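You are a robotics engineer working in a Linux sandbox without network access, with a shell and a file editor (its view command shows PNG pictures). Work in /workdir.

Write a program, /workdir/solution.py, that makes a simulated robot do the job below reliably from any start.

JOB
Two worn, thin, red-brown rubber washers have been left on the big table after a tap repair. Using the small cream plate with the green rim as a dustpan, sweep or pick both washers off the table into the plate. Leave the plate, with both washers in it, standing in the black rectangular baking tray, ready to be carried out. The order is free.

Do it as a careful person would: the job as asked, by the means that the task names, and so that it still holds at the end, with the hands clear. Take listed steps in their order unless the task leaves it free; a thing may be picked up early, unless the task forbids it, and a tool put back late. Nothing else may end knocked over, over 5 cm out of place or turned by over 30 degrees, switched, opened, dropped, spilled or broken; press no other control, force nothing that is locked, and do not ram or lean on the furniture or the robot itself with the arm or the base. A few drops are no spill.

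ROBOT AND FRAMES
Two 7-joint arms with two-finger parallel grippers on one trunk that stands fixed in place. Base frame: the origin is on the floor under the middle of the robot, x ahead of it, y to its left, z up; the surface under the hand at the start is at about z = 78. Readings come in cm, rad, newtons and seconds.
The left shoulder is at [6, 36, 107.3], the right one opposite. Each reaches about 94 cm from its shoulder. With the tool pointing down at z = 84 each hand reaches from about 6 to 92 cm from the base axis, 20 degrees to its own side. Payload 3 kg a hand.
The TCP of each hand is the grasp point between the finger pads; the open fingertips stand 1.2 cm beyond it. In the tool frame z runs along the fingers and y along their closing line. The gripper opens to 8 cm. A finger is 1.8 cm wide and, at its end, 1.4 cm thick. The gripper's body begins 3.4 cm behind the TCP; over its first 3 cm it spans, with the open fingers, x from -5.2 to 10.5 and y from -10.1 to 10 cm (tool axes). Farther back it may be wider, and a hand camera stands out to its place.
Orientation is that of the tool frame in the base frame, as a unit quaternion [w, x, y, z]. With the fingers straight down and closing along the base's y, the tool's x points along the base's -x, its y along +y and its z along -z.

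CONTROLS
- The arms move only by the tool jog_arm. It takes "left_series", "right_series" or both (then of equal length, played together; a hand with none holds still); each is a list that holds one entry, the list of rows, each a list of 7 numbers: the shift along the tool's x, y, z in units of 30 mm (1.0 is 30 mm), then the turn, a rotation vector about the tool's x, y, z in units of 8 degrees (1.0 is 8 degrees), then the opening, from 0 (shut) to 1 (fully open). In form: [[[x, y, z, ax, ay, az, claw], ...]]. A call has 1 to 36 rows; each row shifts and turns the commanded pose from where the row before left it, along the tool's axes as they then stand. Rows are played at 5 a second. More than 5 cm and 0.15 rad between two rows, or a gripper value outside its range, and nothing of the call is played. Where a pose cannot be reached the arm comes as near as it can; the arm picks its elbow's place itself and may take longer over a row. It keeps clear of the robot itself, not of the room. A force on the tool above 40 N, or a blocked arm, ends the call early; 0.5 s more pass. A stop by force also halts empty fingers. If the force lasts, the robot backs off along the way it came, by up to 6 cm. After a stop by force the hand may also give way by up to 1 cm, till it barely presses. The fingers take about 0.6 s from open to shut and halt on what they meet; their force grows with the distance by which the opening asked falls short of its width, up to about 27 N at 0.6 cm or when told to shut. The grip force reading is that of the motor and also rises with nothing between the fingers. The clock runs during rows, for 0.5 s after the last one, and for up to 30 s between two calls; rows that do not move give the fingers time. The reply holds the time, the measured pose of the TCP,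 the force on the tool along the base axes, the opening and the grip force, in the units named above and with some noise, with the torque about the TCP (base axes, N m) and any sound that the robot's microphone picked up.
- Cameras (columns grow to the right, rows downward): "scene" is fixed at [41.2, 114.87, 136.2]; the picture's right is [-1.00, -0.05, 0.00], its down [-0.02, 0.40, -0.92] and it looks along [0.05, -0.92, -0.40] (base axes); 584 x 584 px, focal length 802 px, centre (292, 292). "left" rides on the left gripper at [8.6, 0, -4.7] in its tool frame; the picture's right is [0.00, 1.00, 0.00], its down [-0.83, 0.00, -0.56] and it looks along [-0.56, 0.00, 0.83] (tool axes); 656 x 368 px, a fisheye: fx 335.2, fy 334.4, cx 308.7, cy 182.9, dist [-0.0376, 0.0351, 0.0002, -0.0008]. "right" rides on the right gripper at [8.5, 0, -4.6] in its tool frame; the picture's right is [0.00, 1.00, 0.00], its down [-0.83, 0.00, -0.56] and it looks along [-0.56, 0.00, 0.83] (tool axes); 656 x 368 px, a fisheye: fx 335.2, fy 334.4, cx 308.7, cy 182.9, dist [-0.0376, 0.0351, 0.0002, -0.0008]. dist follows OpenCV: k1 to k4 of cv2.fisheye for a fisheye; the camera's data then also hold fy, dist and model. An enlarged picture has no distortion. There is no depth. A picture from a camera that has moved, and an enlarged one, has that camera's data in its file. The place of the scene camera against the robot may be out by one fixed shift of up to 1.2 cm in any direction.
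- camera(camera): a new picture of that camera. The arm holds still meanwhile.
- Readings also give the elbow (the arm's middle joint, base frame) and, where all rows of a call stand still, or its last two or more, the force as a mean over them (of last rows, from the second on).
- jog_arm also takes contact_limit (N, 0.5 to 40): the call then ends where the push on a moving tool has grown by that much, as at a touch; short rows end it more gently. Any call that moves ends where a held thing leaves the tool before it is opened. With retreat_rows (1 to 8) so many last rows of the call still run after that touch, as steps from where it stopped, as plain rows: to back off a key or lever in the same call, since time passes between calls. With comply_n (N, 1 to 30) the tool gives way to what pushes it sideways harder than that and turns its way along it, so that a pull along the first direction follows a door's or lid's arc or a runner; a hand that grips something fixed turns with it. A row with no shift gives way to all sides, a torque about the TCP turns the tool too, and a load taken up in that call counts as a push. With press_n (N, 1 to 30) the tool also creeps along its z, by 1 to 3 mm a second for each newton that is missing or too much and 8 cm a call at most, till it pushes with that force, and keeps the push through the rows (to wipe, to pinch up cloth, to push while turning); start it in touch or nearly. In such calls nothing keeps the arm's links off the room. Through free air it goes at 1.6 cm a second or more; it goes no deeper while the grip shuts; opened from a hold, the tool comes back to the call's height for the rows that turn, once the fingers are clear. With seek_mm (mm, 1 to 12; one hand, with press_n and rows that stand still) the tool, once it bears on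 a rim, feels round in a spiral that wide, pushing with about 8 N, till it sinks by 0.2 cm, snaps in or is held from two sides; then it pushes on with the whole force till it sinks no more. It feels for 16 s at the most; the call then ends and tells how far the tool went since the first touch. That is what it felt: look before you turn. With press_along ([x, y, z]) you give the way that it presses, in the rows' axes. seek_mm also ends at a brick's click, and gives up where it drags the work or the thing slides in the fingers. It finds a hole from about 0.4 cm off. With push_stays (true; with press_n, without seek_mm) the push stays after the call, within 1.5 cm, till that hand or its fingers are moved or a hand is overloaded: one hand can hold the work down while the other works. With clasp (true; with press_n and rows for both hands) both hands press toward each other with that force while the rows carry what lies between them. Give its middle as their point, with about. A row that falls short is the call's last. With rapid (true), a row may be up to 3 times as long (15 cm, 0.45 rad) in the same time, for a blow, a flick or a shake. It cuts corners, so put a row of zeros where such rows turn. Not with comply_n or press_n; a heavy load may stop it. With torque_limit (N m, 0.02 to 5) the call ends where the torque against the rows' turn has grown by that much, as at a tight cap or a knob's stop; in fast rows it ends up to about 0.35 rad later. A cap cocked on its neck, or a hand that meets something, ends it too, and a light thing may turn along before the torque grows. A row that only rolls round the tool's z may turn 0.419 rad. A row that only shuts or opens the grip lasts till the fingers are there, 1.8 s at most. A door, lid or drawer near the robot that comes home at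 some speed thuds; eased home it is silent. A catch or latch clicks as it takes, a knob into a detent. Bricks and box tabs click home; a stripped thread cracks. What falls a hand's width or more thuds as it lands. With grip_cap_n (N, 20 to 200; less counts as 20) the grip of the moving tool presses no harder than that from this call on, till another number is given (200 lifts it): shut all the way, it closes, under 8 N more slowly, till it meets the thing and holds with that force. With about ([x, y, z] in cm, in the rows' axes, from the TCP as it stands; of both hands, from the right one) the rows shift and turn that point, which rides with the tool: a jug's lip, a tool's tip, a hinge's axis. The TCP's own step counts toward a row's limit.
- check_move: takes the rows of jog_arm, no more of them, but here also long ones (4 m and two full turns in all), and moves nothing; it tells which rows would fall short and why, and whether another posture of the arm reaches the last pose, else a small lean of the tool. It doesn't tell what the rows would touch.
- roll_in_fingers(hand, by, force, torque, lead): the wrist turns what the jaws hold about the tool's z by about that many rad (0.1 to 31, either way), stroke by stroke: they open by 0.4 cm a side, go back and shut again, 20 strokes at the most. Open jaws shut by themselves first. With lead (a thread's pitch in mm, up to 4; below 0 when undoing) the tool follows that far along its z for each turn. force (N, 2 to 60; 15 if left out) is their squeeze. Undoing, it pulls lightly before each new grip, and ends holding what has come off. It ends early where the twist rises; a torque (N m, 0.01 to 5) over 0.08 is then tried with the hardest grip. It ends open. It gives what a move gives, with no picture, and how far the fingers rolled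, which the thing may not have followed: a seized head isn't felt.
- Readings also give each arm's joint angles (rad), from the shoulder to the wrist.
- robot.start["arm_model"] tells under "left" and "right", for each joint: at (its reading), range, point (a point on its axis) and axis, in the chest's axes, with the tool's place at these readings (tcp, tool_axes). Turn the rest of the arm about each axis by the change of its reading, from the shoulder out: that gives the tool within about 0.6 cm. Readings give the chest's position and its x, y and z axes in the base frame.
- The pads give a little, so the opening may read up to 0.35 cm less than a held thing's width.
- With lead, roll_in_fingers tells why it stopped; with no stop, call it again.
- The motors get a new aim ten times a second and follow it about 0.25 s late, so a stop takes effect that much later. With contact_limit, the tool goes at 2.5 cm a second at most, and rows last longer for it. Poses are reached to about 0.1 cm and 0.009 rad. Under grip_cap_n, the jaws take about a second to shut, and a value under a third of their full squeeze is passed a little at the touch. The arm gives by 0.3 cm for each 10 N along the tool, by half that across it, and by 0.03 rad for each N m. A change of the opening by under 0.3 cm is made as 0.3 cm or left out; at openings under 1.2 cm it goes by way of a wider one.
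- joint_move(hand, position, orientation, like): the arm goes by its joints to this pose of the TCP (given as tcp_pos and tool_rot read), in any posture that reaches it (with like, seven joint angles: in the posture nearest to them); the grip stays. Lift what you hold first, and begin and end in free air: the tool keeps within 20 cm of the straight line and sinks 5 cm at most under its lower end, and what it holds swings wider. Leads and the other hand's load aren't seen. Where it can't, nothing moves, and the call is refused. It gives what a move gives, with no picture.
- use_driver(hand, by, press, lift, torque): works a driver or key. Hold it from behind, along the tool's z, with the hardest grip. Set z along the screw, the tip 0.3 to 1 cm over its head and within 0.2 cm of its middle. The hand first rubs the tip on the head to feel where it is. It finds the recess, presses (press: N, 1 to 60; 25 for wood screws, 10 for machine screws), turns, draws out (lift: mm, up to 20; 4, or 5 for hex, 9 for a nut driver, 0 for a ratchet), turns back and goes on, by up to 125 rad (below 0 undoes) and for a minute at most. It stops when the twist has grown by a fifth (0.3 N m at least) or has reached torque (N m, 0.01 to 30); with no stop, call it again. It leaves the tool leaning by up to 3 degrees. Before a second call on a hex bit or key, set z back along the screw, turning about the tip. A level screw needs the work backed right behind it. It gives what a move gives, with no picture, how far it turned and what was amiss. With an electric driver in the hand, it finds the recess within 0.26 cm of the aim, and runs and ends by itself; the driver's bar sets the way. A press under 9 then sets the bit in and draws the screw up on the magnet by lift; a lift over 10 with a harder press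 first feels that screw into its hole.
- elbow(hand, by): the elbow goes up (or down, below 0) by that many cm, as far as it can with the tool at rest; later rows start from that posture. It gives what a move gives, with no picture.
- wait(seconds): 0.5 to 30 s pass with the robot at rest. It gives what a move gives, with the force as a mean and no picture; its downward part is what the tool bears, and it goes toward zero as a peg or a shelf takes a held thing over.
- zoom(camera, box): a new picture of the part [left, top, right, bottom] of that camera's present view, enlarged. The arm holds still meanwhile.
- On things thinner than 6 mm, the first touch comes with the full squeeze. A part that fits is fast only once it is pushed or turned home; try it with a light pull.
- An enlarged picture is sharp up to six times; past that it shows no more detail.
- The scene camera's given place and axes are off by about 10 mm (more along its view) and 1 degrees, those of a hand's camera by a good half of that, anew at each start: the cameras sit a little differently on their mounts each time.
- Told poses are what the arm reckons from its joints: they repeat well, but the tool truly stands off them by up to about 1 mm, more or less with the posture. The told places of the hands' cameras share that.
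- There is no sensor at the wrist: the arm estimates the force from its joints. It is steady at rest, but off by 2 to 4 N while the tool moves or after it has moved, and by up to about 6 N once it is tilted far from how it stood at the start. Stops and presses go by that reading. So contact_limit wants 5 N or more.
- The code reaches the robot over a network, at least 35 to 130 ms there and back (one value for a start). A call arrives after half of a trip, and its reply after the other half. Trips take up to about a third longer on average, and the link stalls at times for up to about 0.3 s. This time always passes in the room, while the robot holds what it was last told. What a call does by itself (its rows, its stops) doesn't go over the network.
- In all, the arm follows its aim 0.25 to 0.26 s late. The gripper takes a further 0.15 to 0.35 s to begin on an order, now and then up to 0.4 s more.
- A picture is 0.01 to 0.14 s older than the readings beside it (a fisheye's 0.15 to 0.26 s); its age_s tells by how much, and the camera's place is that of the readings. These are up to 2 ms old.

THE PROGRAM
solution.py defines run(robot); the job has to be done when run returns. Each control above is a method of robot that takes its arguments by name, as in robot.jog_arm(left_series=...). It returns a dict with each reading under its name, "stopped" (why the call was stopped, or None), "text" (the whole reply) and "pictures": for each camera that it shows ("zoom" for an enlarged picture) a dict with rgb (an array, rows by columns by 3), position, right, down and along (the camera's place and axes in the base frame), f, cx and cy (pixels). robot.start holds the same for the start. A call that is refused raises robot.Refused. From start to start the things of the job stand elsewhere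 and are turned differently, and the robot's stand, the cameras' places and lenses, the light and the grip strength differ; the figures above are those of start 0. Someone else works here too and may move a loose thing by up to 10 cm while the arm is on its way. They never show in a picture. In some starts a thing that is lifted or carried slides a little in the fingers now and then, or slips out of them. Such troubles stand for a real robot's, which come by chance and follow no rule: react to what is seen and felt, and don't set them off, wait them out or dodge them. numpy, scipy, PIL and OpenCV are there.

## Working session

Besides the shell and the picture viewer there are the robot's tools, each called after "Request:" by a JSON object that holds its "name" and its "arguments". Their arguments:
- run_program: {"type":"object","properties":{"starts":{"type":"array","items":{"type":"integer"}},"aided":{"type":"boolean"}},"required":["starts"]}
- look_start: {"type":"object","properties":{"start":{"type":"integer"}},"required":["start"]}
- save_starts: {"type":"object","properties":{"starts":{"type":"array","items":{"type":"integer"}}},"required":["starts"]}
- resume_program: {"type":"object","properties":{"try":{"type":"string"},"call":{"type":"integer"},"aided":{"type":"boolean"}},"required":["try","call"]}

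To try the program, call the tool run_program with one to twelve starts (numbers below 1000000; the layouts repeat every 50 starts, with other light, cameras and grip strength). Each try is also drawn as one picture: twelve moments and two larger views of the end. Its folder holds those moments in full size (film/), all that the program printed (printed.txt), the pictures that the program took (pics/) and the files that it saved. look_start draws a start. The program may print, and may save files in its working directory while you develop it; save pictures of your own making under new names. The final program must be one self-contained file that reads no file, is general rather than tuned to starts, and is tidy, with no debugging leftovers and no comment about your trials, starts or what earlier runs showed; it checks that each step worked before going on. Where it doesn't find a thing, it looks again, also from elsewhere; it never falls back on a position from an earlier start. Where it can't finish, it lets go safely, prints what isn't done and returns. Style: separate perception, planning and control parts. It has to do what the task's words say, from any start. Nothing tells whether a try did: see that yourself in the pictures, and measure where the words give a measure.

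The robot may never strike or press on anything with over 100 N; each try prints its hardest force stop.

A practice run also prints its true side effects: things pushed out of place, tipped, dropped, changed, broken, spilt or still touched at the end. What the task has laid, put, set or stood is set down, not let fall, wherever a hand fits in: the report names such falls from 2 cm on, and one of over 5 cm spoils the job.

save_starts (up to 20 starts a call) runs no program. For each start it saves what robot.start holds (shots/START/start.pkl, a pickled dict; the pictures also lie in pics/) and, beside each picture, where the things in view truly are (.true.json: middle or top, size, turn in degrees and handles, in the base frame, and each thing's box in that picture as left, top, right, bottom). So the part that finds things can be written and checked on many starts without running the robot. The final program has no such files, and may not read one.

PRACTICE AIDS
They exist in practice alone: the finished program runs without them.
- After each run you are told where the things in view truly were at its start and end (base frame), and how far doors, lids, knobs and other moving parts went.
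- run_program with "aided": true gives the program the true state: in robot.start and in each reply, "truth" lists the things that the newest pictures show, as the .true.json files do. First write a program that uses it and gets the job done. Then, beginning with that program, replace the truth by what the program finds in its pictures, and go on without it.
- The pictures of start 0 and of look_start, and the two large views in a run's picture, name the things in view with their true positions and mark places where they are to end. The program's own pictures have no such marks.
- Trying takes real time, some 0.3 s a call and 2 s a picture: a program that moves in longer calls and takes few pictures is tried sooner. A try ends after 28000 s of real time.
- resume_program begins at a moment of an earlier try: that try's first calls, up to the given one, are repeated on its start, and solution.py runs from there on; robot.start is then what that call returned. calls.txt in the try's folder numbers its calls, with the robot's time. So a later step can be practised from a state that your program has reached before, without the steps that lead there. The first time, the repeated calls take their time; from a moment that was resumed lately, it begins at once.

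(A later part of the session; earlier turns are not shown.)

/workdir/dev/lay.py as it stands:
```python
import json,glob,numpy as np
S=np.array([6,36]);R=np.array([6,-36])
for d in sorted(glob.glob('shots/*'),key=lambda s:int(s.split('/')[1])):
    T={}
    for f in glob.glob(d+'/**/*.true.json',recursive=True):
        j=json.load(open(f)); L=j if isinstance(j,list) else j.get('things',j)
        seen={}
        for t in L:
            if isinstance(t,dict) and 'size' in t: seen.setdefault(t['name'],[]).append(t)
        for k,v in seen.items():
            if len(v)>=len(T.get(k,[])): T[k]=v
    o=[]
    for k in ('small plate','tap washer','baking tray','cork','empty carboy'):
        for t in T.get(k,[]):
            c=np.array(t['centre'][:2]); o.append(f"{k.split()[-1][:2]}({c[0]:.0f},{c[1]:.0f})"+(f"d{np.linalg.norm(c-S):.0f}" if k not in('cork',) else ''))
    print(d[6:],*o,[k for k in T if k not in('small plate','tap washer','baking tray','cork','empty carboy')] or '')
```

```bash
cd /workdir; cat src/d_control.py; cat src/e_job.py
```

```text
# ---------------------------------------------------------------------------- control

class Hand:
    """Moves one hand through poses by jog rows and keeps its latest readings."""

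    MAX_ROWS, ROW_CM, ROW_DEGREES = 36, 3.0, 8.0
    FREE, CAREFUL, SLOW, FEELING = (3.5, 7.0), (1.6, 3.5), (0.4, 1.5), (0.1, 1.0)   # cm and degrees a row
    TOUCH_N, BUMP_N, FIRM_N = 6.0, 12.0, 20.0

    def __init__(self, robot, side):
        self.robot, self.side = robot, side
        self.aim = Pose(np.zeros(3))
        self._read(robot.start)
        self.aim = self.pose
        self.asked_opening = min(self.opening, FULL_OPENING)

    def _read(self, reply):
        self.pose = Pose.from_reading(reply[f"{self.side}_tcp_pos"], reply[f"{self.side}_tool_rot"], self.aim.yaw)
        self.opening = reply[f"{self.side}_opening"]
        self.wrist_bend = reply[f"{self.side}_joint angles"][5]

    def _steps(self, path, pace, ease):
        """Cuts the path into poses that lie one row apart."""
        poses = [self.aim] + list(path)
        rows = [max(shift / pace[0], turn / pace[1], 1e-6) for shift, turn in map(Pose.span, poses, poses[1:])]
        marks = np.concatenate([[0.0], np.cumsum(rows)])
        share = np.linspace(0.0, 1.0, int(np.ceil(marks[-1] * (1.5 if ease else 1.0))) + 1)[1:]
        if ease:
            share = share * share * (3.0 - 2.0 * share)
        places = np.interp(share * marks[-1], marks, np.arange(len(poses)))
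        legs = np.minimum(places.astype(int), len(rows) - 1)
        return [poses[leg].blend(poses[leg + 1], place - leg) for leg, place in zip(legs, places)]

    def _series(self, steps, openings):
        rows = []
        for a, b, opening in zip([self.aim] + steps, steps, openings):
            shift = a.axes.T @ (b.pos - a.pos) / self.ROW_CM
            turn = Rotation.from_matrix(a.axes.T @ b.axes).as_rotvec(degrees=True) / self.ROW_DEGREES
            rows.append([*map(float, shift), *map(float, turn), float(opening / FULL_OPENING)])
        return {f"{self.side}_series": [rows]}

    def _play(self, steps, openings=None, limit=None):
        """Returns what kept the hand from reaching the last step, or None."""
        options = {"contact_limit": limit} if limit else {}
        openings = np.full(len(steps), self.asked_opening) if openings is None else np.asarray(openings)
        for part in np.array_split(np.arange(len(steps)), -(-len(steps) // self.MAX_ROWS)):
            chunk = [steps[i] for i in part]
            reply = self.robot.jog_arm(**self._series(chunk, openings[part]), **options)
            self.aim = chunk[-1]
            self._read(reply)
            is_cut_short = reply["stopped"] and openings[part[-1]] != self.asked_opening
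            self.asked_opening = min(self.opening, FULL_OPENING) if is_cut_short else openings[part[-1]]
            if reply["stopped"] or "out of reach" in reply["text"]:
                shift, turn = self.pose.span(self.aim)
                self.aim = self.pose
                if reply["stopped"] or shift > 0.5 or turn > 3.0:
                    return reply["stopped"] or "a pose is out of the arm's reach"
        return None

    def _insist(self, steps, openings=None, limit=None):
        trouble = self._play(steps, openings, limit)
        if trouble:
            raise Setback(trouble)

    @property
    def is_holding(self):
        return self.asked_opening == 0.0 and self.opening > 0.2

    @property
    def has_lost_hold(self):
        return self.asked_opening == 0.0 and not self.is_holding

    def can_follow(self, path):
        for stride in (8.0, 14.0, 25.0, 50.0):
            steps = [a.blend(b, (i + 1) / count) for a, b in zip([self.aim] + path, path)
                     for count in [int(max(a.span(b)[0] / stride, a.span(b)[1] / (2 * stride))) + 1] for i in range(count)]
            if len(steps) <= self.MAX_ROWS:
                break
        return "fall short" not in self.robot.check_move(**self._series(steps, [self.asked_opening] * len(steps)))["text"]

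    def move(self, *path, pace=FREE, limit=None):
        """Follows the path; with a limit, it gives up at a push of that many newtons."""
        self._insist(self._steps(path, pace, ease=not limit), limit=limit)

    def feel_way(self, *path):
        """Follows the path carefully; returns whether it got through without a bump."""
        return self._play(self._steps(path, self.CAREFUL, ease=False), limit=self.BUMP_N) is None

    def move_while_opening(self, stages, limit=None):
        """Goes through (pose, opening) stages with the arm and the fingers in step."""
        shares = np.linspace(0.25, 1.0, 4)
        legs = list(zip([(self.aim, self.opening)] + stages, stages))
        self._insist([a.blend(b, share) for (a, _), (b, _) in legs for share in shares],
                     [a + share * (b - a) for (_, a), (_, b) in legs for share in shares], limit)

    def set_opening(self, opening):
        if opening != self.asked_opening:
            self._insist([self.aim], [opening])
            self.settle()

    def feel_down(self, expected, beyond=0.7):
        """Sinks until it touches; returns by how much that was above the expected pose, or None without a touch."""
        for height, pace in ((0.7, self.SLOW), (-beyond, self.FEELING)):
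            self.settle()
            if self._play(self._steps([expected.shifted(height * UP)], pace, ease=False), limit=self.TOUCH_N):
                return self.pose.pos[2] - expected.pos[2]
        return None

    def settle(self):
        self._read(self.robot.wait(seconds=0.5))

    def picture(self):
        self.settle()
        return self.robot.camera(camera=self.side)["pictures"][self.side]

    def bend_wrist(self):
        """Lowers the elbow if the wrist is nearly straight, for there the arm presses hard and feels badly."""
        if self.wrist_bend < 0.35:
            self._read(self.robot.elbow(hand=self.side, by=-6.0))

# -------------------------------------------------------------------------------- job

PARKED = Pose(np.array([28.0, -42.0, 116.0]))
LOOKOUTS = [Pose(np.array([50.0, 8.0, 120.0]), lean=-20.0), Pose(np.array([42.0, 40.0, 120.0]), lean=-20.0),
            Pose(np.array([40.0, 0.0, 118.0]), yaw=-45.0, lean=-15.0), Pose(np.array([50.0, 25.0, 122.0])),
            Pose(np.array([36.0, 45.0, 118.0]), yaw=40.0, lean=-15.0)]
TRAVEL_Z = TABLE_Z + 15.0
ROUNDS, LOOKS = 16, 5
CARRY_LEG = 4.0                         # how far the plate is carried between two looks
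MOST_DROOP, MOST_MISMATCH = 3.5, 12.0   # the plate still clears the tray's wall; the tray has not moved


class Job:
    def __init__(self, robot):
        self.robot = robot
        self.hand, self.idle_hand = Hand(robot, "left"), Hand(robot, "right")
        self.scene = Scene()
        self.mount, self.cloth = None, None

    # Looking.

    def look(self):
        picture = self.hand.picture()
        if self.cloth is None:
            self.cloth = cloth_shade(picture)
        return View(picture, self.hand.pose, self.hand.opening, np.zeros(6) if self.mount is None else self.mount, self.cloth)

    def look_from(self, pose):
        self.travel(pose, FULL_OPENING)
        return self.look()

    def search(self, find):
        """Goes from lookout to lookout until something is found."""
        return next(filter(None, (find(self.look_from(pose)) for pose in LOOKOUTS)), None)

    def calibrate(self):
        """Measures how the camera sits on its mount, from three sides of the plate."""
        plates, views = [self.search(find_plate)], []
        for turn, height in ((40.0, 24.0), (-20.0, 21.0), (-80.0, 20.0)):
            if plates[-1] is not None:
                views.append(self.look_from(view_pose(plates[-1].xy, height, turn)))
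                plates.append(find_plate(views[-1]))
        if plates[-1] is None:
            raise Setback("the plate is not to be seen")
        mount, plate, misfit = fit_mount(views, plates[1:])
        if misfit > 0.07 or np.linalg.norm(mount[:3]) > 2.5 or np.linalg.norm(mount[3:]) > 3.0:
            raise Setback("the views of the plate do not agree")
        self.mount, self.scene.plate = mount, Plate(plate.xy, TABLE_Z)

    def tray_from_above(self, guess):
        for turn in (0.0, -40.0) if guess else ():
            view = self.look_from(view_pose(guess.xy, 36.0, turn))
            guess = guess_tray(view) or guess
            tray, share = fit_tray(view, guess)
            if share > 0.6:
                return tray
        return None

    def inspect_tray(self):
        tray = self.tray_from_above(self.scene.tray) or self.search(lambda view: self.tray_from_above(guess_tray(view)))
        if tray is None:
            raise Setback("the tray is not to be seen")
        self.scene.tray = tray

    def survey(self):
        """Finds the tray, the washers and whatever else stands on the table."""
        scene = self.scene
        views = [self.look_from(pose) for pose in LOOKOUTS[:2]]
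        scene.tray = guess_tray(views[1]) or guess_tray(views[0])
        self.inspect_tray()
        scene.surroundings = find_surroundings(views, scene.tray, scene.plate)
        for view in views[::-1]:
            self.note_washers(view)

    def note_plate(self, view, level=True):
        """Updates the plate's place; returns how far that is from the last one, or None if it is not seen."""
        scene = self.scene
        plate = fit_plate(view, scene.plate, level) or find_plate(view, level)
        if plate is None:
            return None
        shift = plate.xy - scene.plate.xy
        scene.washers = [replace(washer, xy=washer.xy + shift) if scene.is_on_plate(washer) else washer for washer in scene.washers]
        scene.plate = Plate(plate.xy, scene.ground_at(plate.xy)) if plate.is_level else plate
        return float(np.linalg.norm(shift))

    def note_washers(self, view, centre=WORK_MIDDLE, half=WORK_HALF):
        """Notes and returns the washers in this part of the view; they replace the known ones near them."""
        scene, found = self.scene, []
        for washer in find_washers(view, TABLE_Z + TRAY_FLOOR, centre, half):
            washer = settled(view, washer, scene)
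            if scene.surroundings.room_around(washer.xy) > -2.0:
                found.append(washer)
        scene.washers = [old for old in scene.washers if all(distance(old.xy, new.xy) > 2.0 for new in found)] + found
        return found

    def inspect_plate(self):
        """Sees how the plate stands and what lies in it."""
        scene = self.scene
        for turn in (0.0, -30.0, 30.0, -60.0):
            view = self.look_from(view_pose(scene.plate.xy, 24.0, turn))
            shift = self.note_plate(view, level=False)
            if shift is None:
                self.search(lambda other: self.note_plate(other, level=False) is not None)
            elif shift < 4.0:
                scene.washers = [washer for washer in scene.washers if distance(washer.xy, scene.plate.xy) > PLATE_RADIUS]
                self.note_washers(view, scene.plate.xy, PLATE_RADIUS)
                return
        raise Setback("the plate is not to be seen")

    # Moving.

    def travel(self, pose, opening):
        """Takes the empty hand to the pose, over the low things."""
        hand = self.hand
        shift, turn = hand.aim.with_z(0.0).span(pose.with_z(0.0))
        is_far = shift > 2.0 or turn > 25.0
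        if is_far and hand.aim.pos[2] < TRAVEL_Z:
            hand.move(hand.aim.with_z(TRAVEL_Z), pace=hand.CAREFUL)
        hand.set_opening(opening)
        if is_far and pose.pos[2] < TRAVEL_Z:
            hand.move(pose.with_z(TRAVEL_Z))
        hand.move(pose, pace=hand.FREE if pose.pos[2] >= TRAVEL_Z else hand.CAREFUL)
        hand.bend_wrist()

    # The washers.

    def next_washer(self):
        """The loose washer that is easiest to take, if the fingers fit round one."""
        scene = self.scene
        if not scene.loose_washers:
            self.search(lambda view: self.note_washers(view) and scene.loose_washers)
        rated = cheapest(scene.loose_washers, lambda washer: plan_washer_grasp(scene, washer)[0], 1)
        return next((washer for cost, washer in rated if cost < TOO_COSTLY), None)

    def reach_for_washer(self, washer):
        """Brings the open fingers over the washer; returns the grasp."""
        scene, height = self.scene, 12.0
        for _ in range(LOOKS):
            grasp = plan_washer_grasp(scene, washer)[1]
            self.travel(grasp.shifted(height * UP), WASHER_OPENING)
            scene.washers.remove(washer)
            found = [other for other in self.note_washers(self.look(), washer.xy, 12.0) if not scene.is_in_plate(other)]
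            if not found:
                raise Setback("the washer is not where it was")
            expected, washer = washer.xy, min(found, key=lambda other: distance(other.xy, washer.xy))
            if height == LOOK_HEIGHT and distance(washer.xy, expected) < 0.7:
                scene.washers.remove(washer)
                return grasp.shifted(at_height(washer.xy - expected, 0.0))
            height = LOOK_HEIGHT
        raise Setback("the washer does not stay in one place")

    def lay_washer_down(self, pose):
        hand = self.hand
        hand.feel_down(pose)
        hand.move(hand.aim.shifted(0.2 * UP), pace=hand.SLOW)
        hand.set_opening(RELEASE_OPENING)

    def fetch_washer(self, washer, hold):
        """Picks the washer into the plate, to a place that leaves room for this hold."""
        hand, scene = self.hand, self.scene
        grasp = self.reach_for_washer(washer)
        hand.move(grasp.shifted(LOOK_HEIGHT * UP), pace=hand.SLOW)
        rise = hand.feel_down(grasp, beyond=0.25 if scene.is_on_plate(washer) else 0.7)
        if rise is not None and rise > 0.6:
            raise Setback("the fingers meet something beside the washer")
        hand.set_opening(0.0)
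        if not 1.6 < hand.opening < 2.7:
            raise Setback("the fingers missed the washer")
        carry_z = TABLE_Z + CARRY_HEIGHT + FINGERTIP
        hand.move(hand.aim.with_z(carry_z), pace=hand.CAREFUL)
        for _ in range(LOOKS):
            cost, drop = plan_washer_drop(scene, hold)
            if cost > TOO_COSTLY:
                break
            hand.move(drop.with_z(carry_z), pace=hand.CAREFUL)
            hand.bend_wrist()
            shift = self.note_plate(self.look())
            if shift is None:
                break
            if shift < 0.5:
                return self.lay_washer_down(drop)
        hand.move(grasp.with_z(carry_z), pace=hand.CAREFUL)
        raise Setback("the plate is not where it was")

    # The plate.

    def reach_for_plate(self):
        """Brings the open fingers over the plate's lip; returns the whole move."""
        hand, scene = self.hand, self.scene
        for _ in range(LOOKS):
            moves = plan_plate_moves(scene)
            move = next((move for move in moves[:3] + moves[3::6] if hand.can_follow(move.outline())), None)
            if move is None:
                raise Setback("the arm cannot bring the plate to the tray")
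            self.travel(move.pickup.straddle().shifted(LOOK_HEIGHT * UP), HOOK_OPENING)
            shift = self.note_plate(self.look())
            if shift is None:
                raise Setback("the plate is not where it was")
            if shift < 0.8:
                return replace(move, pickup=replace(move.pickup, plate=scene.plate))
        raise Setback("the plate does not stay in one place")

    def hook_plate(self, hold):
        """Brings one finger's pad under the plate's lip and shuts the fingers."""
        hand = self.hand
        hand.move(hold.straddle().shifted(LOOK_HEIGHT * UP), pace=hand.SLOW)
        rise = hand.feel_down(hold.straddle())
        if rise is None or abs(rise) > 0.3:
            self.scene.missed_hooks.append(hold.outward)
            raise Setback("the finger finds no flat ground beside the plate")
        hold = hold.on_ground(hold.plate.base + rise)
        try:
            hand.move(*hold.slide_in(), pace=hand.SLOW)
            hand.move_while_opening(hold.close_in())
            hand.set_opening(0.0)
            if not 1.8 < hand.opening < 2.9:
                raise Setback("the finger did not get under the plate's lip")
        except Setback:
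            self.scene.missed_hooks.append(hold.outward)
            hand.move_while_opening(hold.unhook()[-2:])
            raise

    def carry_plate(self, move):
        """Carries the plate leg by leg over the tray; to a refuge instead, if it slides or the tray has moved."""
        hand, scene = self.hand, self.scene
        shares = np.linspace(0.0, 1.0, int(distance(move.pickup.plate.xy, move.landing.plate.xy) / CARRY_LEG) + 2)
        for share, hold in zip(shares, move.way(shares)):
            is_through = hand.feel_way(hold.aloft())
            view = self.look()
            if not hand.is_holding:
                raise Setback("the plate slipped out of the fingers")
            if not is_through:
                trouble, refuge = "the plate is held up on its way", plan_refuge(scene, move, share - shares[1])
            elif droop(view, hold.plate_aloft(), hand.pose.pos) > MOST_DROOP:
                trouble, refuge = "the plate has slid in the fingers", plan_refuge(scene, move, share)
            elif tray_mismatch(view, scene.tray, hold.plate_aloft()) > MOST_MISMATCH:
                trouble, refuge = "the tray has moved", 0.0
            else:
                continue
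            hand.feel_way(*(hold.aloft() for hold in move.way(np.linspace(share, refuge, 6)[1:])))
            raise Setback(trouble)

    def put_plate_down(self, hold):
        """Rolls the plate down and unhooks it; higher up, if the hand meets something on the way."""
        hand = self.hand
        for lift in (0.0, 1.2, TRAY_HEIGHT):
            if hand.has_lost_hold:
                break
            raised = hold.on_ground(hold.plate.base + lift)
            with suppress(Setback):
                if hand.is_holding:
                    hand.move(*raised.roll_down(), pace=hand.SLOW, limit=hand.FIRM_N)
                *stages, last = raised.unhook()
                hand.move_while_opening([stage for stage in stages if stage[1] > hand.asked_opening] + [last], hand.FIRM_N)
                break
        hand.set_opening(HOOK_OPENING)
        hand.settle()
        hand.move(hand.aim.shifted(4.0 * UP), pace=hand.SLOW)

    def move_plate(self):
        hand, scene = self.hand, self.scene
        move = self.reach_for_plate()
        self.hook_plate(move.pickup)
        scene.washers = [washer for washer in scene.washers if not scene.is_on_plate(washer)]
        try:
            hand.move(*move.pickup.roll_up(), pace=hand.SLOW)
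            if hand.opening > 1.2:
                scene.missed_hooks.append(move.pickup.outward)
                raise Setback("the plate does not sit deep in the fingers")
            self.carry_plate(move)
        finally:
            hold = move.pickup.taken_along(hand.pose, scene)
            scene.plate = hold.plate
            self.put_plate_down(hold)

    def drag_plate(self):
        """Draws a perched plate onto flat ground by the wall of its well."""
        hand = self.hand
        pose, shift = plan_drag(self.scene)
        self.travel(pose.shifted(LOOK_HEIGHT * UP), 0.0)
        hand.feel_down(pose, beyond=0.3)
        hand.move(hand.aim.shifted(0.15 * UP), pace=hand.SLOW)
        hand.move(hand.aim.shifted(shift), pace=hand.SLOW, limit=hand.FIRM_N)
        hand.move(hand.aim.shifted(4.0 * UP - 0.8 * shift / np.linalg.norm(shift)), pace=hand.SLOW)
        self.scene.plate = Plate(self.scene.plate.xy + shift[:2], TABLE_Z)

    # The whole.

    def recover(self):
        """Lays down a washer that the hand still holds and takes the hand up and clear."""
        hand = self.hand
        with suppress(Setback, self.robot.Refused):
            if hand.is_holding:
                self.lay_washer_down(hand.aim.with_z(TABLE_Z + FINGERTIP))
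            hand.move(hand.aim.with_z(max(hand.aim.pos[2], TRAVEL_Z)), pace=hand.CAREFUL)

    def take_stock(self):
        if self.mount is None:
            self.calibrate()
        if self.scene.surroundings is None:
            self.survey()
        else:
            self.inspect_tray()
        self.inspect_plate()

    def do_next_part(self):
        scene = self.scene
        if scene.plate_is_perched:
            return self.drag_plate()
        if scene.washers_missing > 0:
            hold = plan_plate_moves(scene)[0].pickup
            if plan_washer_drop(scene, hold)[0] < TOO_COSTLY and (washer := self.next_washer()):
                return self.fetch_washer(washer, hold)
        if scene.plate_in_tray:
            raise Setback("no washer is within the fingers' grasp")
        return self.move_plate()

    def run(self):
        with suppress(Setback, self.robot.Refused):
            self.idle_hand.move(self.idle_hand.aim.shifted([-8.0, 0.0, 3.0]), PARKED)
        for rounds_left in range(ROUNDS, -1, -1):
            try:
                self.take_stock()
                if not self.scene.shortfalls():
                    print("Done: the plate stands in the tray with both washers in it.")
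                    return
                if rounds_left:
                    self.do_next_part()
            except (Setback, self.robot.Refused) as setback:
                print(f"Setback: {setback}.")
                self.recover()
        print(f"Not done: {'; '.join(self.scene.shortfalls() or ['the last look at the plate and the tray failed'])}.")


def run(robot):
    Job(robot).run()
```

```bash
cd /workdir; grep -n "def view_pose" -A14 src_015/c_plan.py; cat dev/wrap.py; cat dev/brief.py; cat dev/show.py; python dev/lay.py | head -60
```

```text
66:def view_pose(xy, height, turn=0.0):
67-    """A pose, fingers down, whose camera has this point of the table in the middle of its picture."""
68-    yaw = bearing(xy) + turn
69-    spot = xy - (0.55 * (height + 4.7) - 8.6) * heading(yaw)
70-    spot = spot - max(0.0, distance(spot, SHOULDER) - REACH + 4.0) * heading(bearing(spot))
71-    return Pose(at_height(spot, TABLE_Z + height), yaw)
72-
73-
74-@dataclass(frozen=True)
75-class LipHold:
76-    """A way to hold the plate: one finger in its well, the other's pad hooked under its lip."""
77-    plate: Plate
78-    yaw: float
79-    side: int       # +1: the hand is on the camera's right of the plate
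80-


# ---- dev wrapper
import pickle, builtins, traceback, time
_f = open('log.txt', 'w')
def _log(*a): builtins.print(*a, file=_f, flush=True)
def print(*a):
    _log('>>', *a); builtins.print(str(a[0])[:70])
class _Spy:
    def __init__(self, robot):
        self._r, self.start, self.Refused = robot, robot.start, robot.Refused
        self.t, self.pics, self.n, self.last, self.said = {}, [], 0, robot.start, {}
        self.take(robot.start)
    def take(self, reply):
        seen = {}
        for t in reply.get('truth', []):
            if 'size' in t: seen.setdefault(t['name'], []).append(t)
        for k, v in seen.items():
            if k == 'tap washer' and len(v) < 2 and k in self.t and len(self.t[k]) == 2:
                old = self.t[k]; i = int(np.argmin([np.linalg.norm(np.subtract(o['centre'], v[0]['centre'])) for o in old])); old[i] = v[0]
            else: self.t[k] = v
    def line(self):
        out = []
        for k in ('small plate', 'baking tray', 'tap washer', 'cork', 'empty carboy'):
            s = ' '.join(f"{k.split()[-1]}({t['centre'][0]},{t['centre'][1]},{t['centre'][2]})/{t['tilt']}" for t in self.t.get(k, []))
            if s != self.said.get(k): out.append(s); self.said[k] = s
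        return ' '.join(out)
    def __getattr__(self, name):
        fn = getattr(self._r, name)
        def call(**k):
            self.n += 1
            r = fn(**k); self.take(r)
            who = [f.name for f in traceback.extract_stack()[:-1] if not f.name.startswith('_') and f.name not in ('run', 'step', 'call', '<module>', 'main', '<lambda>')][-3:]
            if 'left_tcp_pos' in r: self.last = r
            note = (r.get('stopped') or '')[:90] + ''.join(' | ' + l[:110] for l in r['text'].split('\n') if 'reach' in l or 'short' in l or l.startswith('sound') or 'heard' in l)
            ch = self.line()
            if name != 'wait' or ch or note:
                L = self.last
                _log(f"{self.n} {'/'.join(who)} t{L['time']:.0f} p{np.round(L['left_tcp_pos'], 1).tolist()} w{L['left_opening']} F{np.round(L['left_contact_force']).astype(int).tolist()} q{np.round(L['left_joint angles'][3:], 1).tolist()} {ch} {'!! ' + note if note else ''}")
            return r
        return call
def _wrap(spy):
    look = Job.look
    def logged(self):
        view = look(self)
        pic = dict(self._pic); pic['rgb'] = cv2.imencode('.png', pic['rgb'])[1]
        p = self.hand.pose
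        spy.pics.append(dict(tag=[f.name for f in traceback.extract_stack()[:-1] if f.name not in ('look_from', 'search', '<lambda>')][-1], n=spy.n, pic=pic, truth=pickle.loads(pickle.dumps(spy.t)), pose=(p.pos, p.yaw, p.tilt, p.lean), opening=self.hand.opening, mount=self.mount))
        return view
    Job.look = logged
    picture = Hand.picture
    def keep(self):
        Job._pic = picture(self); return Job._pic
    Hand.picture = keep
def run(robot):
    spy = _Spy(robot); _wrap(spy)
    try: Job(spy).run()
    except Exception:
        _log(traceback.format_exc()); builtins.print('CRASH', traceback.format_exc()[-200:])
    finally: pickle.dump(spy.pics, open('log.pkl', 'wb'))
import sys,re,glob,ast
# one line per event
for r in sorted(glob.glob(f'runs/{sys.argv[1]}_*'),key=lambda r:int(r.split('start')[1])):
    ev=[];last={};hold=False
    for l in open(r+'/log.txt'):
        n=l.split()[0] if l.strip() else ''
        if l.startswith('>>'): ev.append(l[3:].strip().replace('Setback: ','SB:').replace('stopped in row ','r').replace('(left hand): ','')[:48]); continue
        if not n.isdigit(): ev.append(l.strip()[:150]); continue
        who=l.split()[1]
        if '!!' in l and 'every row is in reach' not in l and not ('feel_down' in who and 'changed by as much' in l): ev.append(f"!{n}:{who.split('/')[-2] if '/' in who else who}:"+re.sub(r'stopped in row \d+ \(left hand\): ','',l.split('!!')[1].strip())[:32])
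        for k in ('plate','tray','cork','carboy','washer'):
            m=re.findall(k+r'\(([-\d.]+),([-\d.]+),([-\d.]+)\)',l)
            if not m: continue
            P=[tuple(map(float,x)) for x in m]
            if k in last and len(P)==len(last[k]):
                d=max(min(((a[0]-b[0])**2+(a[1]-b[1])**2)**.5 for b in last[k]) for a in P)
                busy=any(w in who for w in ('carry_plate','hook_plate','feel_way','put_plate','drag_plate','move_plate/move')) and k in('plate','washer') or ('fetch_washer' in who and 'travel' not in who and k=='washer')
                if d>0.7 and not busy: ev.append(f"{n}:{k} moved {d:.1f} in {who.split('/')[0]}")
            last[k]=P
    print(r[5:],'; '.join(ev))
import sys; sys.path.insert(0,'dev')
from data import *
ims=[];lab=[]
for a in sys.argv[2:]:
    r,ns=a.split(':'); L=load('runs/'+r)
    for e in L:
        if (ns[0].isdigit() and any(int(x.split('-')[0])<=e['n']<=int(x.split('-')[-1]) for x in ns.split(','))) or e['tag']==ns:
            ims.append(e['pic']['rgb']); lab.append(f"{r} {e['n']} {e['tag']}")
sheet(ims,'dev/t.png',int(sys.argv[1]),1560//int(sys.argv[1]),lab)
0 pl(37,-22)d65 wa(58,5)d60 wa(64,-14)d77 tr(73,16)d70 co(66,-9) ca(72,-40)d101 ['carboy cap']
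1 pl(49,-22)d72 wa(68,4)d70 wa(54,-3)d62 tr(81,14)d78 co(73,-9) ca(80,-40)d106 ['disc player plug']
2 pl(52,-20)d72 wa(62,9)d63 wa(47,3)d53 tr(82,16)d79 co(69,-13) ca(76,-44)d106 ['disc player plug', 'glass stopper']
3 pl(38,-19)d63 wa(59,4)d62 wa(47,13)d47 tr(81,13)d79 co(66,-9) ca(72,-40)d101 ['glass stopper', 'disc player plug', 'toy drone']
4 pl(35,-13)d57 wa(59,8)d60 wa(57,3)d61 tr(80,18)d76 co(66,-9) ca(72,-40)d101 ['disc player plug', 'glass stopper']
5 pl(40,-15)d61 wa(60,3)d64 wa(46,2)d52 tr(84,9)d83 co(66,-9) ca(72,-40)d101 ['glass stopper']
6 pl(44,-10)d60 wa(66,-4)d72 wa(59,2)d63 tr(84,14)d81 co(66,-9) ca(72,-40)d101 
7 pl(39,-22)d66 wa(61,4)d63 wa(58,-8)d68 tr(78,18)d74 co(66,-9) ca(72,-40)d101 ['disc player plug']
8 pl(45,-31)d78 wa(62,-1)d67 wa(53,-20)d73 tr(79,9)d77 co(66,-16) ca(72,-47)d106 
9 pl(41,-11)d59 wa(63,1)d67 wa(58,2)d62 tr(72,21)d67 co(66,-9) ca(72,-40)d101 ['glass stopper']
10 pl(57,-26)d80 wa(56,12)d55 wa(45,-1)d54 tr(64,28)d58 co(68,5) ca(94,-12)d101 ['wrapped sweet', 'disc player plug']
11 pl(39,-10)d57 wa(57,8)d58 wa(46,9)d48 tr(81,16)d77 co(66,-9) ca(72,-40)d101 ['glass stopper', 'disc player plug']
12 pl(38,-11)d57 wa(57,8)d59 wa(58,-2)d65 tr(79,16)d75 co(66,-9) ca(72,-40)d101 ['disc player plug', 'glass stopper', 'toy drone']
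13 pl(36,-16)d60 wa(69,-4)d75 wa(55,1)d61 tr(78,14)d75 co(69,-13) ca(76,-44)d106 ['glass stopper']
14 pl(36,-19)d62 wa(55,8)d57 wa(46,11)d47 tr(82,12)d80 co(66,-9) ca(72,-40)d101 ['carboy cap', 'glass stopper', 'disc player plug']
15 pl(38,-23)d67 wa(58,6)d60 wa(48,5)d52 tr(77,15)d74 co(66,-9) ca(72,-40)d101 ['glass stopper']
16 pl(37,-26)d69 wa(58,8)d59 wa(45,2)d52 tr(71,19)d68 co(66,-9) ca(72,-40)d101 ['glass stopper', 'disc player plug', 'toy drone']
17 pl(40,-24)d69 wa(63,-7)d71 wa(46,-1)d55 tr(81,6)d81 co(66,-16) ca(72,-47)d106 ['glass stopper', 'disc player plug', 'toy drone']
18 pl(46,-20)d69 wa(73,5)d74 wa(62,5)d65 tr(80,28)d74 co(69,-6) ca(76,-36)d101 ['glass stopper']
19 pl(41,-24)d70 wa(58,9)d59 wa(59,-2)d66 tr(74,23)d69 co(66,-9) ca(72,-40)d101 ['disc player plug']
20 pl(44,-10)d60 wa(64,2)d67 wa(57,-2)d64 tr(75,21)d70 co(66,-9) ca(72,-40)d101 ['disc player plug', 'glass stopper', 'carboy cap']
21 pl(50,6)d53 wa(34,40)d29 wa(31,24)d28 tr(44,58)d44 co(53,35) ca(80,18)d76 
22 pl(45,-17)d66 wa(61,14)d59 wa(60,-7)d69 tr(82,9)d81 co(66,-9) ca(72,-40)d101 ['glass stopper', 'disc player plug', 'toy drone']
23 pl(45,5)d50 wa(38,40)d32 wa(37,32)d31 tr(38,60)d40 co(53,35) ca(80,18)d76 ['disc player plug']
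24 pl(33,21)d31 wa(37,42)d32 wa(47,34)d41 tr(54,62)d54 co(53,35) ca(80,18)d76 ['wrapped sweet', 'disc player plug']
25 pl(40,-5)d53 wa(61,12)d60 wa(64,-2)d69 tr(77,20)d72 co(69,-6) ca(76,-36)d101 
26 pl(40,-24)d68 wa(59,4)d62 wa(43,9)d46 tr(85,15)d82 co(66,-9) ca(72,-40)d101 ['glass stopper', 'disc player plug', 'toy drone']
27 pl(47,-23)d72 wa(57,0)d63 wa(44,2)d50 tr(71,16)d68 co(66,-16) ca(72,-47)d106 ['disc player plug', 'glass stopper']
28 pl(46,-5)d57 wa(65,6)d66 wa(65,-2)d70 tr(75,28)d69 co(69,-6) ca(76,-36)d101 ['glass stopper', 'toy drone']
29 pl(41,-4)d53 wa(68,-3)d73 wa(56,-10)d68 tr(78,21)d73 co(66,-9) ca(72,-40)d101 ['disc player plug']
```

```bash
cd /workdir; grep -v "take_stock\|inspect_\|survey\|calibrate" runs/017_start4/log.txt | cut -c1-230 | sed -n 1,110p
```

```text
1 move t5 p[57.5, 25.3, 99.4] w8.0 F[0, 0, 0] q[2.2, -0.0, 0.9, 0.2] plate(35.3,-12.9,79.2)/0 tray(80.3,18.0,79.2)/0 washer(59.2,8.3,78.1)/0 washer(57.1,3.3,78.1)/0 cork(65.7,-9.1,79.2)/90 carboy(72.4,-40.0,103.0)/0 
2 look_from/travel/move t8 p[50.0, 8.0, 120.0] w8.0 F[-1, 0, 0] q[1.6, 0.2, 1.8, 0.5]  
4 look/keep/picture t9 p[50.0, 8.0, 120.0] w8.0 F[-1, 0, 0] q[1.6, 0.2, 1.8, 0.5]  
5 look_from/travel/move t12 p[28.1, -10.8, 102.0] w8.0 F[1, -1, 0] q[2.2, 0.0, 0.9, 0.8]  
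7 look/keep/picture t14 p[28.1, -10.8, 102.0] w8.0 F[1, -1, 0] q[2.2, 0.0, 0.9, 0.8]  
8 look_from/travel/move t17 p[33.6, -7.6, 99.0] w8.0 F[0, 0, 1] q[2.3, -0.0, 0.8, -0.4]  
10 look/keep/picture t18 p[33.6, -7.6, 99.0] w8.0 F[0, 0, 1] q[2.3, -0.0, 0.8, -0.4]  
11 look_from/travel/move t21 p[38.7, -9.2, 98.0] w8.0 F[-2, 1, -1] q[2.1, -0.1, 0.9, -1.4]  
13 look/keep/picture t22 p[38.7, -9.2, 98.0] w8.0 F[-2, 1, 0] q[2.1, -0.1, 0.9, -1.4]  
14 look_from/travel/move t30 p[50.0, 8.1, 120.1] w8.0 F[-1, 0, 1] q[1.6, 0.2, 1.8, 0.5]  
16 look/keep/picture t30 p[50.0, 8.1, 120.0] w8.0 F[-1, 0, 1] q[1.6, 0.2, 1.8, 0.5]  
17 look_from/travel/move t34 p[41.9, 40.0, 120.0] w8.0 F[-1, 0, 0] q[2.1, -0.1, 1.8, -0.1]  
19 look/keep/picture t35 p[41.9, 40.0, 120.0] w8.0 F[-1, 0, 0] q[2.1, -0.1, 1.8, -0.1]  
20 look_from/travel/move t39 p[62.7, 17.4, 114.1] w8.0 F[-2, 0, 0] q[1.7, -0.0, 1.3, 0.0]  
22 look/keep/picture t40 p[62.7, 17.4, 114.1] w8.0 F[-2, 0, 0] q[1.7, -0.0, 1.3, 0.0]  
23 look_from/travel/move t45 p[31.4, -6.6, 102.0] w8.0 F[0, 2, 0] q[2.3, 0.1, 0.9, -0.0]  
25 look/keep/picture t46 p[31.4, -6.6, 102.0] w8.0 F[0, 2, 0] q[2.3, 0.1, 0.9, -0.0]  
26 reach_for_washer/travel/set_opening t48 p[31.5, -6.6, 102.0] w4.21 F[0, 2, 0] q[2.3, 0.1, 0.9, -0.0]  
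28 reach_for_washer/travel/move t52 p[57.1, 3.3, 93.1] w4.21 F[-1, -1, -1] q[2.0, -0.1, 0.8, -0.4]  
29 reach_for_washer/travel/move t53 p[57.0, 3.4, 91.3] w4.21 F[-1, 1, 1] q[2.0, -0.1, 0.8, -0.4]  
31 look/keep/picture t54 p[57.0, 3.4, 91.3] w4.21 F[-1, 1, 1] q[2.0, -0.1, 0.8, -0.4]  
32 reach_for_washer/travel/move t57 p[57.0, 3.2, 82.4] w4.21 F[-1, 0, -1] q[2.0, -0.2, 0.6, -0.4]  
34 look/keep/picture t58 p[57.0, 3.2, 82.4] w4.21 F[-1, 0, 0] q[2.0, -0.2, 0.6, -0.4]  
35 do_next_part/fetch_washer/move t59 p[57.1, 3.1, 82.5] w4.21 F[-1, 0, -1] q[2.0, -0.2, 0.6, -0.4]  
37 do_next_part/fetch_washer/feel_down t62 p[57.2, 3.2, 80.0] w4.21 F[0, 0, 0] q[2.0, -0.2, 0.6, -0.4]  
39 do_next_part/fetch_washer/feel_down t66 p[57.1, 3.1, 79.3] w4.21 F[0, 1, 1] q[2.0, -0.2, 0.6, -0.4]  !! stopped in row 11 (left hand): the force on the tool changed by as much as was asked; the 
40 do_next_part/fetch_washer/set_opening t68 p[57.1, 3.1, 79.3] w2.26 F[0, 1, 1] q[2.0, -0.2, 0.6, -0.4] washer(59.2,8.3,78.1)/0 washer(57.1,3.2,78.2)/4 
42 do_next_part/fetch_washer/move t70 p[57.1, 3.2, 82.7] w2.26 F[0, 1, -1] q[2.0, -0.2, 0.6, -0.4] washer(59.2,8.3,78.1)/0 washer(57.0,3.3,81.7)/5 
43 do_next_part/fetch_washer/move t76 p[34.8, -14.7, 82.8] w2.26 F[0, 0, -1] q[2.1, -0.3, 0.6, -0.3] washer(59.2,8.3,78.1)/0 washer(34.8,-14.7,81.7)/5 
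45 look/keep/picture t77 p[34.8, -14.8, 82.8] w2.26 F[1, 0, -1] q[2.1, -0.3, 0.6, -0.3]  
47 fetch_washer/lay_washer_down/feel_down t80 p[34.8, -14.8, 80.5] w2.26 F[0, -1, 1] q[2.1, -0.4, 0.6, -0.3] washer(59.2,8.3,78.1)/0 washer(34.8,-14.7,79.4)/5 
49 fetch_washer/lay_washer_down/feel_down t84 p[34.8, -14.7, 79.8] w2.26 F[0, 0, 2] q[2.1, -0.4, 0.5, -0.3] washer(59.2,8.3,78.1)/0 washer(34.8,-14.6,78.7)/4 !! stopped in row 11 (left hand): the force on the tool changed by as mu
50 fetch_washer/lay_washer_down/move t85 p[34.8, -14.8, 80.0] w2.26 F[0, -1, 0] q[2.1, -0.4, 0.5, -0.3] washer(59.2,8.3,78.1)/0 washer(34.8,-14.6,79.0)/4 
51 fetch_washer/lay_washer_down/set_opening t86 p[34.8, -14.7, 80.0] w2.75 F[0, -1, 0] q[2.1, -0.4, 0.5, -0.3] washer(59.2,8.3,78.1)/0 washer(34.8,-14.6,78.6)/0 
53 look_from/travel/move t90 p[34.8, -14.7, 93.0] w2.75 F[0, 0, -1] q[2.1, -0.2, 0.8, -0.4]  
54 look_from/travel/set_opening t92 p[34.8, -14.7, 93.0] w8.0 F[0, 1, -2] q[2.1, -0.2, 0.8, -0.4]  
56 look_from/travel/move t98 p[66.4, 21.5, 114.1] w8.0 F[1, 0, 0] q[1.6, -0.0, 1.3, 0.0]  
58 look/keep/picture t99 p[66.4, 21.5, 114.1] w8.0 F[1, 0, 0] q[1.6, -0.0, 1.3, 0.0]  
59 look_from/travel/move t104 p[31.4, -6.6, 102.0] w8.0 F[0, 0, 0] q[2.3, 0.1, 0.9, -0.0]  
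61 look/keep/picture t105 p[31.4, -6.6, 102.0] w8.0 F[-1, 0, 0] q[2.3, 0.1, 0.9, -0.0]  
62 reach_for_washer/travel/set_opening t107 p[31.4, -6.6, 102.0] w4.21 F[-1, 0, 0] q[2.3, 0.1, 0.9, -0.0]  
64 reach_for_washer/travel/move t111 p[59.2, 8.2, 93.1] w4.21 F[-2, 0, 0] q[2.0, -0.1, 0.8, -0.5]  
65 reach_for_washer/travel/move t112 p[59.2, 8.2, 91.4] w4.21 F[0, 0, 0] q[2.0, -0.1, 0.8, -0.4]  
67 look/keep/picture t113 p[59.2, 8.2, 91.4] w4.21 F[0, 0, 0] q[2.0, -0.1, 0.8, -0.4]  
68 reach_for_washer/travel/move t116 p[59.0, 8.3, 82.6] w4.21 F[-1, -1, 1] q[2.0, -0.2, 0.6, -0.4]  
70 look/keep/picture t117 p[59.0, 8.3, 82.6] w4.21 F[-1, -1, 1] q[2.0, -0.2, 0.6, -0.4]  
71 do_next_part/fetch_washer/move t118 p[59.2, 8.2, 82.5] w4.21 F[-2, -2, 1] q[2.0, -0.2, 0.6, -0.4]  
73 do_next_part/fetch_washer/feel_down t121 p[59.2, 8.2, 80.0] w4.21 F[-1, 2, 1] q[2.0, -0.2, 0.6, -0.4]  
75 do_next_part/fetch_washer/feel_down t125 p[59.2, 8.2, 79.3] w4.21 F[0, 0, 0] q[2.0, -0.2, 0.5, -0.4]  !! stopped in row 13 (left hand): the force on the tool changed by as much as was asked; the 
76 do_next_part/fetch_washer/set_opening t126 p[59.2, 8.2, 79.3] w2.23 F[0, 1, 0] q[2.0, -0.2, 0.5, -0.4] washer(59.2,8.3,78.2)/3 washer(34.8,-14.6,78.6)/0 
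78 do_next_part/fetch_washer/move t129 p[59.2, 8.3, 82.7] w2.23 F[0, 0, -2] q[2.0, -0.2, 0.6, -0.4] washer(59.2,8.3,81.7)/3 washer(34.8,-14.6,78.6)/0 
79 do_next_part/fetch_washer/move t131 p[57.0, 6.6, 82.7] w0.0 F[1, 2, 0] q[2.1, -0.2, 0.6, -0.4] washer(58.3,7.6,78.1)/0 washer(34.8,-14.6,78.6)/0 !! stopped in row 6 (left hand): the held thing left the tool; the commanded pose 
>> Setback: stopped in row 6 (left hand): the held thing left the tool; the commanded pose is now the measured one.
80 recover/move t133 p[57.0, 6.6, 93.0] w0.0 F[-1, 0, -2] q[2.1, -0.1, 0.8, -0.4]  
81 look_from/travel/set_opening t135 p[56.9, 6.6, 93.0] w8.0 F[-1, 0, -2] q[2.1, -0.1, 0.8, -0.4]  
83 look_from/travel/move t139 p[66.4, 21.5, 114.0] w8.0 F[-1, 0, 0] q[1.6, -0.0, 1.3, 0.0]  
85 look/keep/picture t140 p[66.4, 21.5, 114.0] w8.0 F[-1, 0, 0] q[1.6, -0.0, 1.3, 0.0]  
86 look_from/travel/move t145 p[31.4, -6.6, 102.0] w8.0 F[0, 1, 0] q[2.3, 0.1, 0.9, -0.0]  
88 look/keep/picture t146 p[31.4, -6.6, 102.0] w8.0 F[0, 0, 0] q[2.3, 0.1, 0.9, -0.0]  
89 look_from/travel/move t150 p[50.0, 8.1, 120.0] w8.0 F[-2, 0, -2] q[1.6, 0.2, 1.8, 0.5]  
91 look/keep/picture t151 p[50.0, 8.0, 120.0] w8.0 F[-1, -1, -2] q[1.6, 0.2, 1.8, 0.5]  
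92 reach_for_washer/travel/set_opening t153 p[50.0, 8.0, 120.0] w4.21 F[-1, -1, -2] q[1.6, 0.2, 1.8, 0.5]  
94 reach_for_washer/travel/move t157 p[58.2, 7.6, 93.0] w4.21 F[-1, -1, 0] q[2.0, -0.1, 0.8, -0.4]  
95 reach_for_washer/travel/move t158 p[58.2, 7.6, 91.3] w4.21 F[0, -2, 1] q[2.0, -0.1, 0.8, -0.4]  
97 look/keep/picture t159 p[58.2, 7.6, 91.2] w4.21 F[0, -1, 1] q[2.0, -0.1, 0.8, -0.4]  
98 reach_for_washer/travel/move t162 p[58.3, 7.5, 82.4] w4.21 F[-1, -1, 1] q[2.0, -0.2, 0.6, -0.4]  
100 look/keep/picture t163 p[58.3, 7.5, 82.4] w4.21 F[-1, -1, 1] q[2.0, -0.2, 0.6, -0.4]  
101 do_next_part/fetch_washer/move t164 p[58.2, 7.4, 82.4] w4.21 F[-1, -1, 1] q[2.0, -0.2, 0.6, -0.4]  
103 do_next_part/fetch_washer/feel_down t167 p[58.3, 7.4, 79.9] w4.21 F[-1, -1, 1] q[2.0, -0.2, 0.5, -0.4]  
105 do_next_part/fetch_washer/feel_down t170 p[58.3, 7.4, 79.3] w4.21 F[-1, 0, 1] q[2.0, -0.2, 0.5, -0.4]  !! stopped in row 10 (left hand): the force on the tool changed by as much as was asked; the 
106 do_next_part/fetch_washer/set_opening t172 p[58.3, 7.4, 79.3] w2.23 F[-1, 0, 1] q[2.0, -0.2, 0.5, -0.4] washer(58.3,7.5,78.2)/3 washer(34.8,-14.6,78.6)/0 
108 do_next_part/fetch_washer/move t174 p[58.2, 7.4, 82.7] w2.23 F[0, 1, 0] q[2.0, -0.2, 0.6, -0.4] washer(58.2,7.5,81.7)/3 washer(34.8,-14.6,78.6)/0 
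109 do_next_part/fetch_washer/move t179 p[36.2, -9.1, 82.7] w0.0 F[0, 0, 0] q[2.2, -0.3, 0.5, 0.1] washer(38.9,-6.3,80.0)/17 washer(34.8,-14.6,78.6)/0 !! stopped in row 24 (left hand): the held thing left the tool; the commanded p
>> Setback: stopped in row 24 (left hand): the held thing left the tool; the commanded pose is now the measured one.
110 recover/move t182 p[36.2, -9.1, 93.0] w0.0 F[0, 0, -1] q[2.2, -0.1, 0.7, 0.0]  
111 look_from/travel/set_opening t183 p[36.2, -9.1, 93.0] w7.97 F[0, 0, -1] q[2.2, -0.1, 0.7, 0.0]  
113 look_from/travel/move t189 p[66.5, 21.6, 114.0] w7.97 F[0, 1, -1] q[1.6, -0.0, 1.3, 0.0]  
115 look/keep/picture t190 p[66.5, 21.6, 114.0] w7.97 F[0, 1, -1] q[1.6, -0.0, 1.3, 0.0]  
116 look_from/travel/move t195 p[31.5, -6.6, 102.0] w7.97 F[0, 2, 0] q[2.3, 0.1, 0.9, -0.0]  
118 look/keep/picture t196 p[31.5, -6.6, 102.0] w7.97 F[0, 2, 0] q[2.3, 0.1, 0.9, -0.0]  
119 reach_for_washer/travel/set_opening t198 p[31.5, -6.6, 102.0] w4.18 F[0, 2, 0] q[2.3, 0.1, 0.9, -0.0]  
121 reach_for_washer/travel/move t202 p[38.7, -6.5, 93.2] w4.18 F[0, 1, 0] q[2.2, -0.4, 0.9, -0.8]  
123 look/keep/picture t203 p[38.7, -6.5, 93.2] w4.18 F[0, 1, 0] q[2.2, -0.4, 0.9, -0.8]  
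124 reach_for_washer/travel/move t206 p[38.6, -6.6, 84.3] w4.18 F[1, 1, 2] q[2.2, -0.5, 0.8, -0.7]  
126 look/keep/picture t207 p[38.6, -6.6, 84.3] w4.18 F[1, 1, 2] q[2.2, -0.5, 0.8, -0.7]  
127 do_next_part/fetch_washer/move t208 p[38.6, -6.6, 84.3] w4.18 F[1, 1, 2] q[2.2, -0.5, 0.8, -0.7]  
129 do_next_part/fetch_washer/feel_down t211 p[38.6, -6.7, 81.8] w4.18 F[0, 1, 1] q[2.1, -0.6, 0.8, -0.7]  
131 do_next_part/fetch_washer/feel_down t214 p[38.6, -6.6, 81.3] w4.18 F[0, 1, 3] q[2.1, -0.6, 0.8, -0.6]  !! stopped in row 10 (left hand): the force on the tool changed by as much as was asked; the 
132 do_next_part/fetch_washer/set_opening t216 p[38.7, -6.6, 81.3] w2.23 F[0, 1, 2] q[2.1, -0.6, 0.7, -0.6] washer(38.7,-6.6,79.9)/17 washer(34.8,-14.6,78.6)/0 
133 fetch_washer/set_opening/settle t217 p[38.6, -6.6, 81.4] w0.0 F[0, 2, 4] q[2.1, -0.6, 0.7, -0.6] washer(38.4,-6.7,79.8)/16 washer(34.8,-14.6,78.7)/0 
>> Setback: the fingers missed the washer.
134 recover/move t218 p[38.6, -6.6, 81.4] w0.0 F[0, 1, 2] q[2.1, -0.6, 0.8, -0.6] washer(38.4,-6.7,79.8)/17 washer(34.8,-14.6,78.6)/0 !! stopped in row 1 (left hand): the held thing left the tool; the commanded pose is now the 
135 look_from/travel/move t220 p[38.6, -6.6, 93.0] w0.0 F[1, 0, 0] q[2.1, -0.4, 0.9, -0.8] washer(38.4,-6.8,79.8)/17 washer(34.8,-14.6,78.6)/0 
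136 look_from/travel/set_opening t222 p[38.7, -6.6, 93.0] w8.0 F[1, 0, 0] q[2.1, -0.4, 0.9, -0.8]  
138 look_from/travel/move t228 p[66.4, 21.6, 114.0] w8.0 F[-2, -1, -1] q[1.6, -0.0, 1.3, 0.0]  
140 look/keep/picture t229 p[66.4, 21.6, 114.0] w8.0 F[-2, -1, -1] q[1.6, -0.0, 1.3, 0.0]  
141 look_from/travel/move t234 p[31.4, -6.6, 102.0] w8.0 F[-1, 0, 1] q[2.3, 0.1, 0.9, -0.0]  
143 look/keep/picture t235 p[31.4, -6.6, 102.0] w8.0 F[-1, 0, 1] q[2.3, 0.1, 0.9, -0.0]  
144 reach_for_washer/travel/set_opening t237 p[31.4, -6.6, 102.0] w4.21 F[-1, 0, 1] q[2.3, 0.1, 0.9, -0.0]  
146 reach_for_washer/travel/move t241 p[38.2, -7.0, 92.9] w4.21 F[0, 0, 1] q[2.1, -0.4, 1.0, -0.8]  
147 reach_for_washer/travel/move t242 p[38.2, -7.0, 92.9] w4.21 F[-1, 0, 1] q[2.1, -0.4, 1.0, -0.8]  
149 look/keep/picture t243 p[38.2, -7.0, 92.9] w4.21 F[-1, 0, 1] q[2.1, -0.4, 1.0, -0.8]  
150 reach_for_washer/travel/move t246 p[38.2, -7.1, 84.0] w4.21 F[-1, 1, 1] q[2.1, -0.6, 0.8, -0.7]  
152 look/keep/picture t247 p[38.2, -7.1, 84.1] w4.21 F[-1, 1, 1] q[2.1, -0.6, 0.8, -0.7]  
153 do_next_part/fetch_washer/move t248 p[38.2, -7.1, 84.1] w4.21 F[0, 1, 2] q[2.1, -0.6, 0.8, -0.7]  
155 do_next_part/fetch_washer/feel_down t251 p[38.2, -7.2, 81.6] w4.21 F[0, 1, 1] q[2.1, -0.6, 0.8, -0.6]  
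157 do_next_part/fetch_washer/feel_down t254 p[38.2, -7.1, 81.1] w4.21 F[0, 1, 1] q[2.1, -0.6, 0.8, -0.6]  !! stopped in row 9 (left hand): the force on the tool changed by as much as was asked; the c
158 do_next_part/fetch_washer/set_opening t255 p[38.2, -7.1, 81.1] w2.23 F[-1, 1, 0] q[2.1, -0.6, 0.8, -0.6] washer(38.3,-6.9,79.8)/17 washer(34.8,-14.6,78.6)/0 
159 fetch_washer/set_opening/settle t256 p[38.2, -7.1, 81.2] w0.0 F[-1, 2, 0] q[2.1, -0.6, 0.8, -0.6] plate(35.4,-12.7,79.2)/0 washer(37.0,-7.2,79.5)/17 washer(35.0,-14.4,78.6)/0 
>> Setback: the fingers missed the washer.
```

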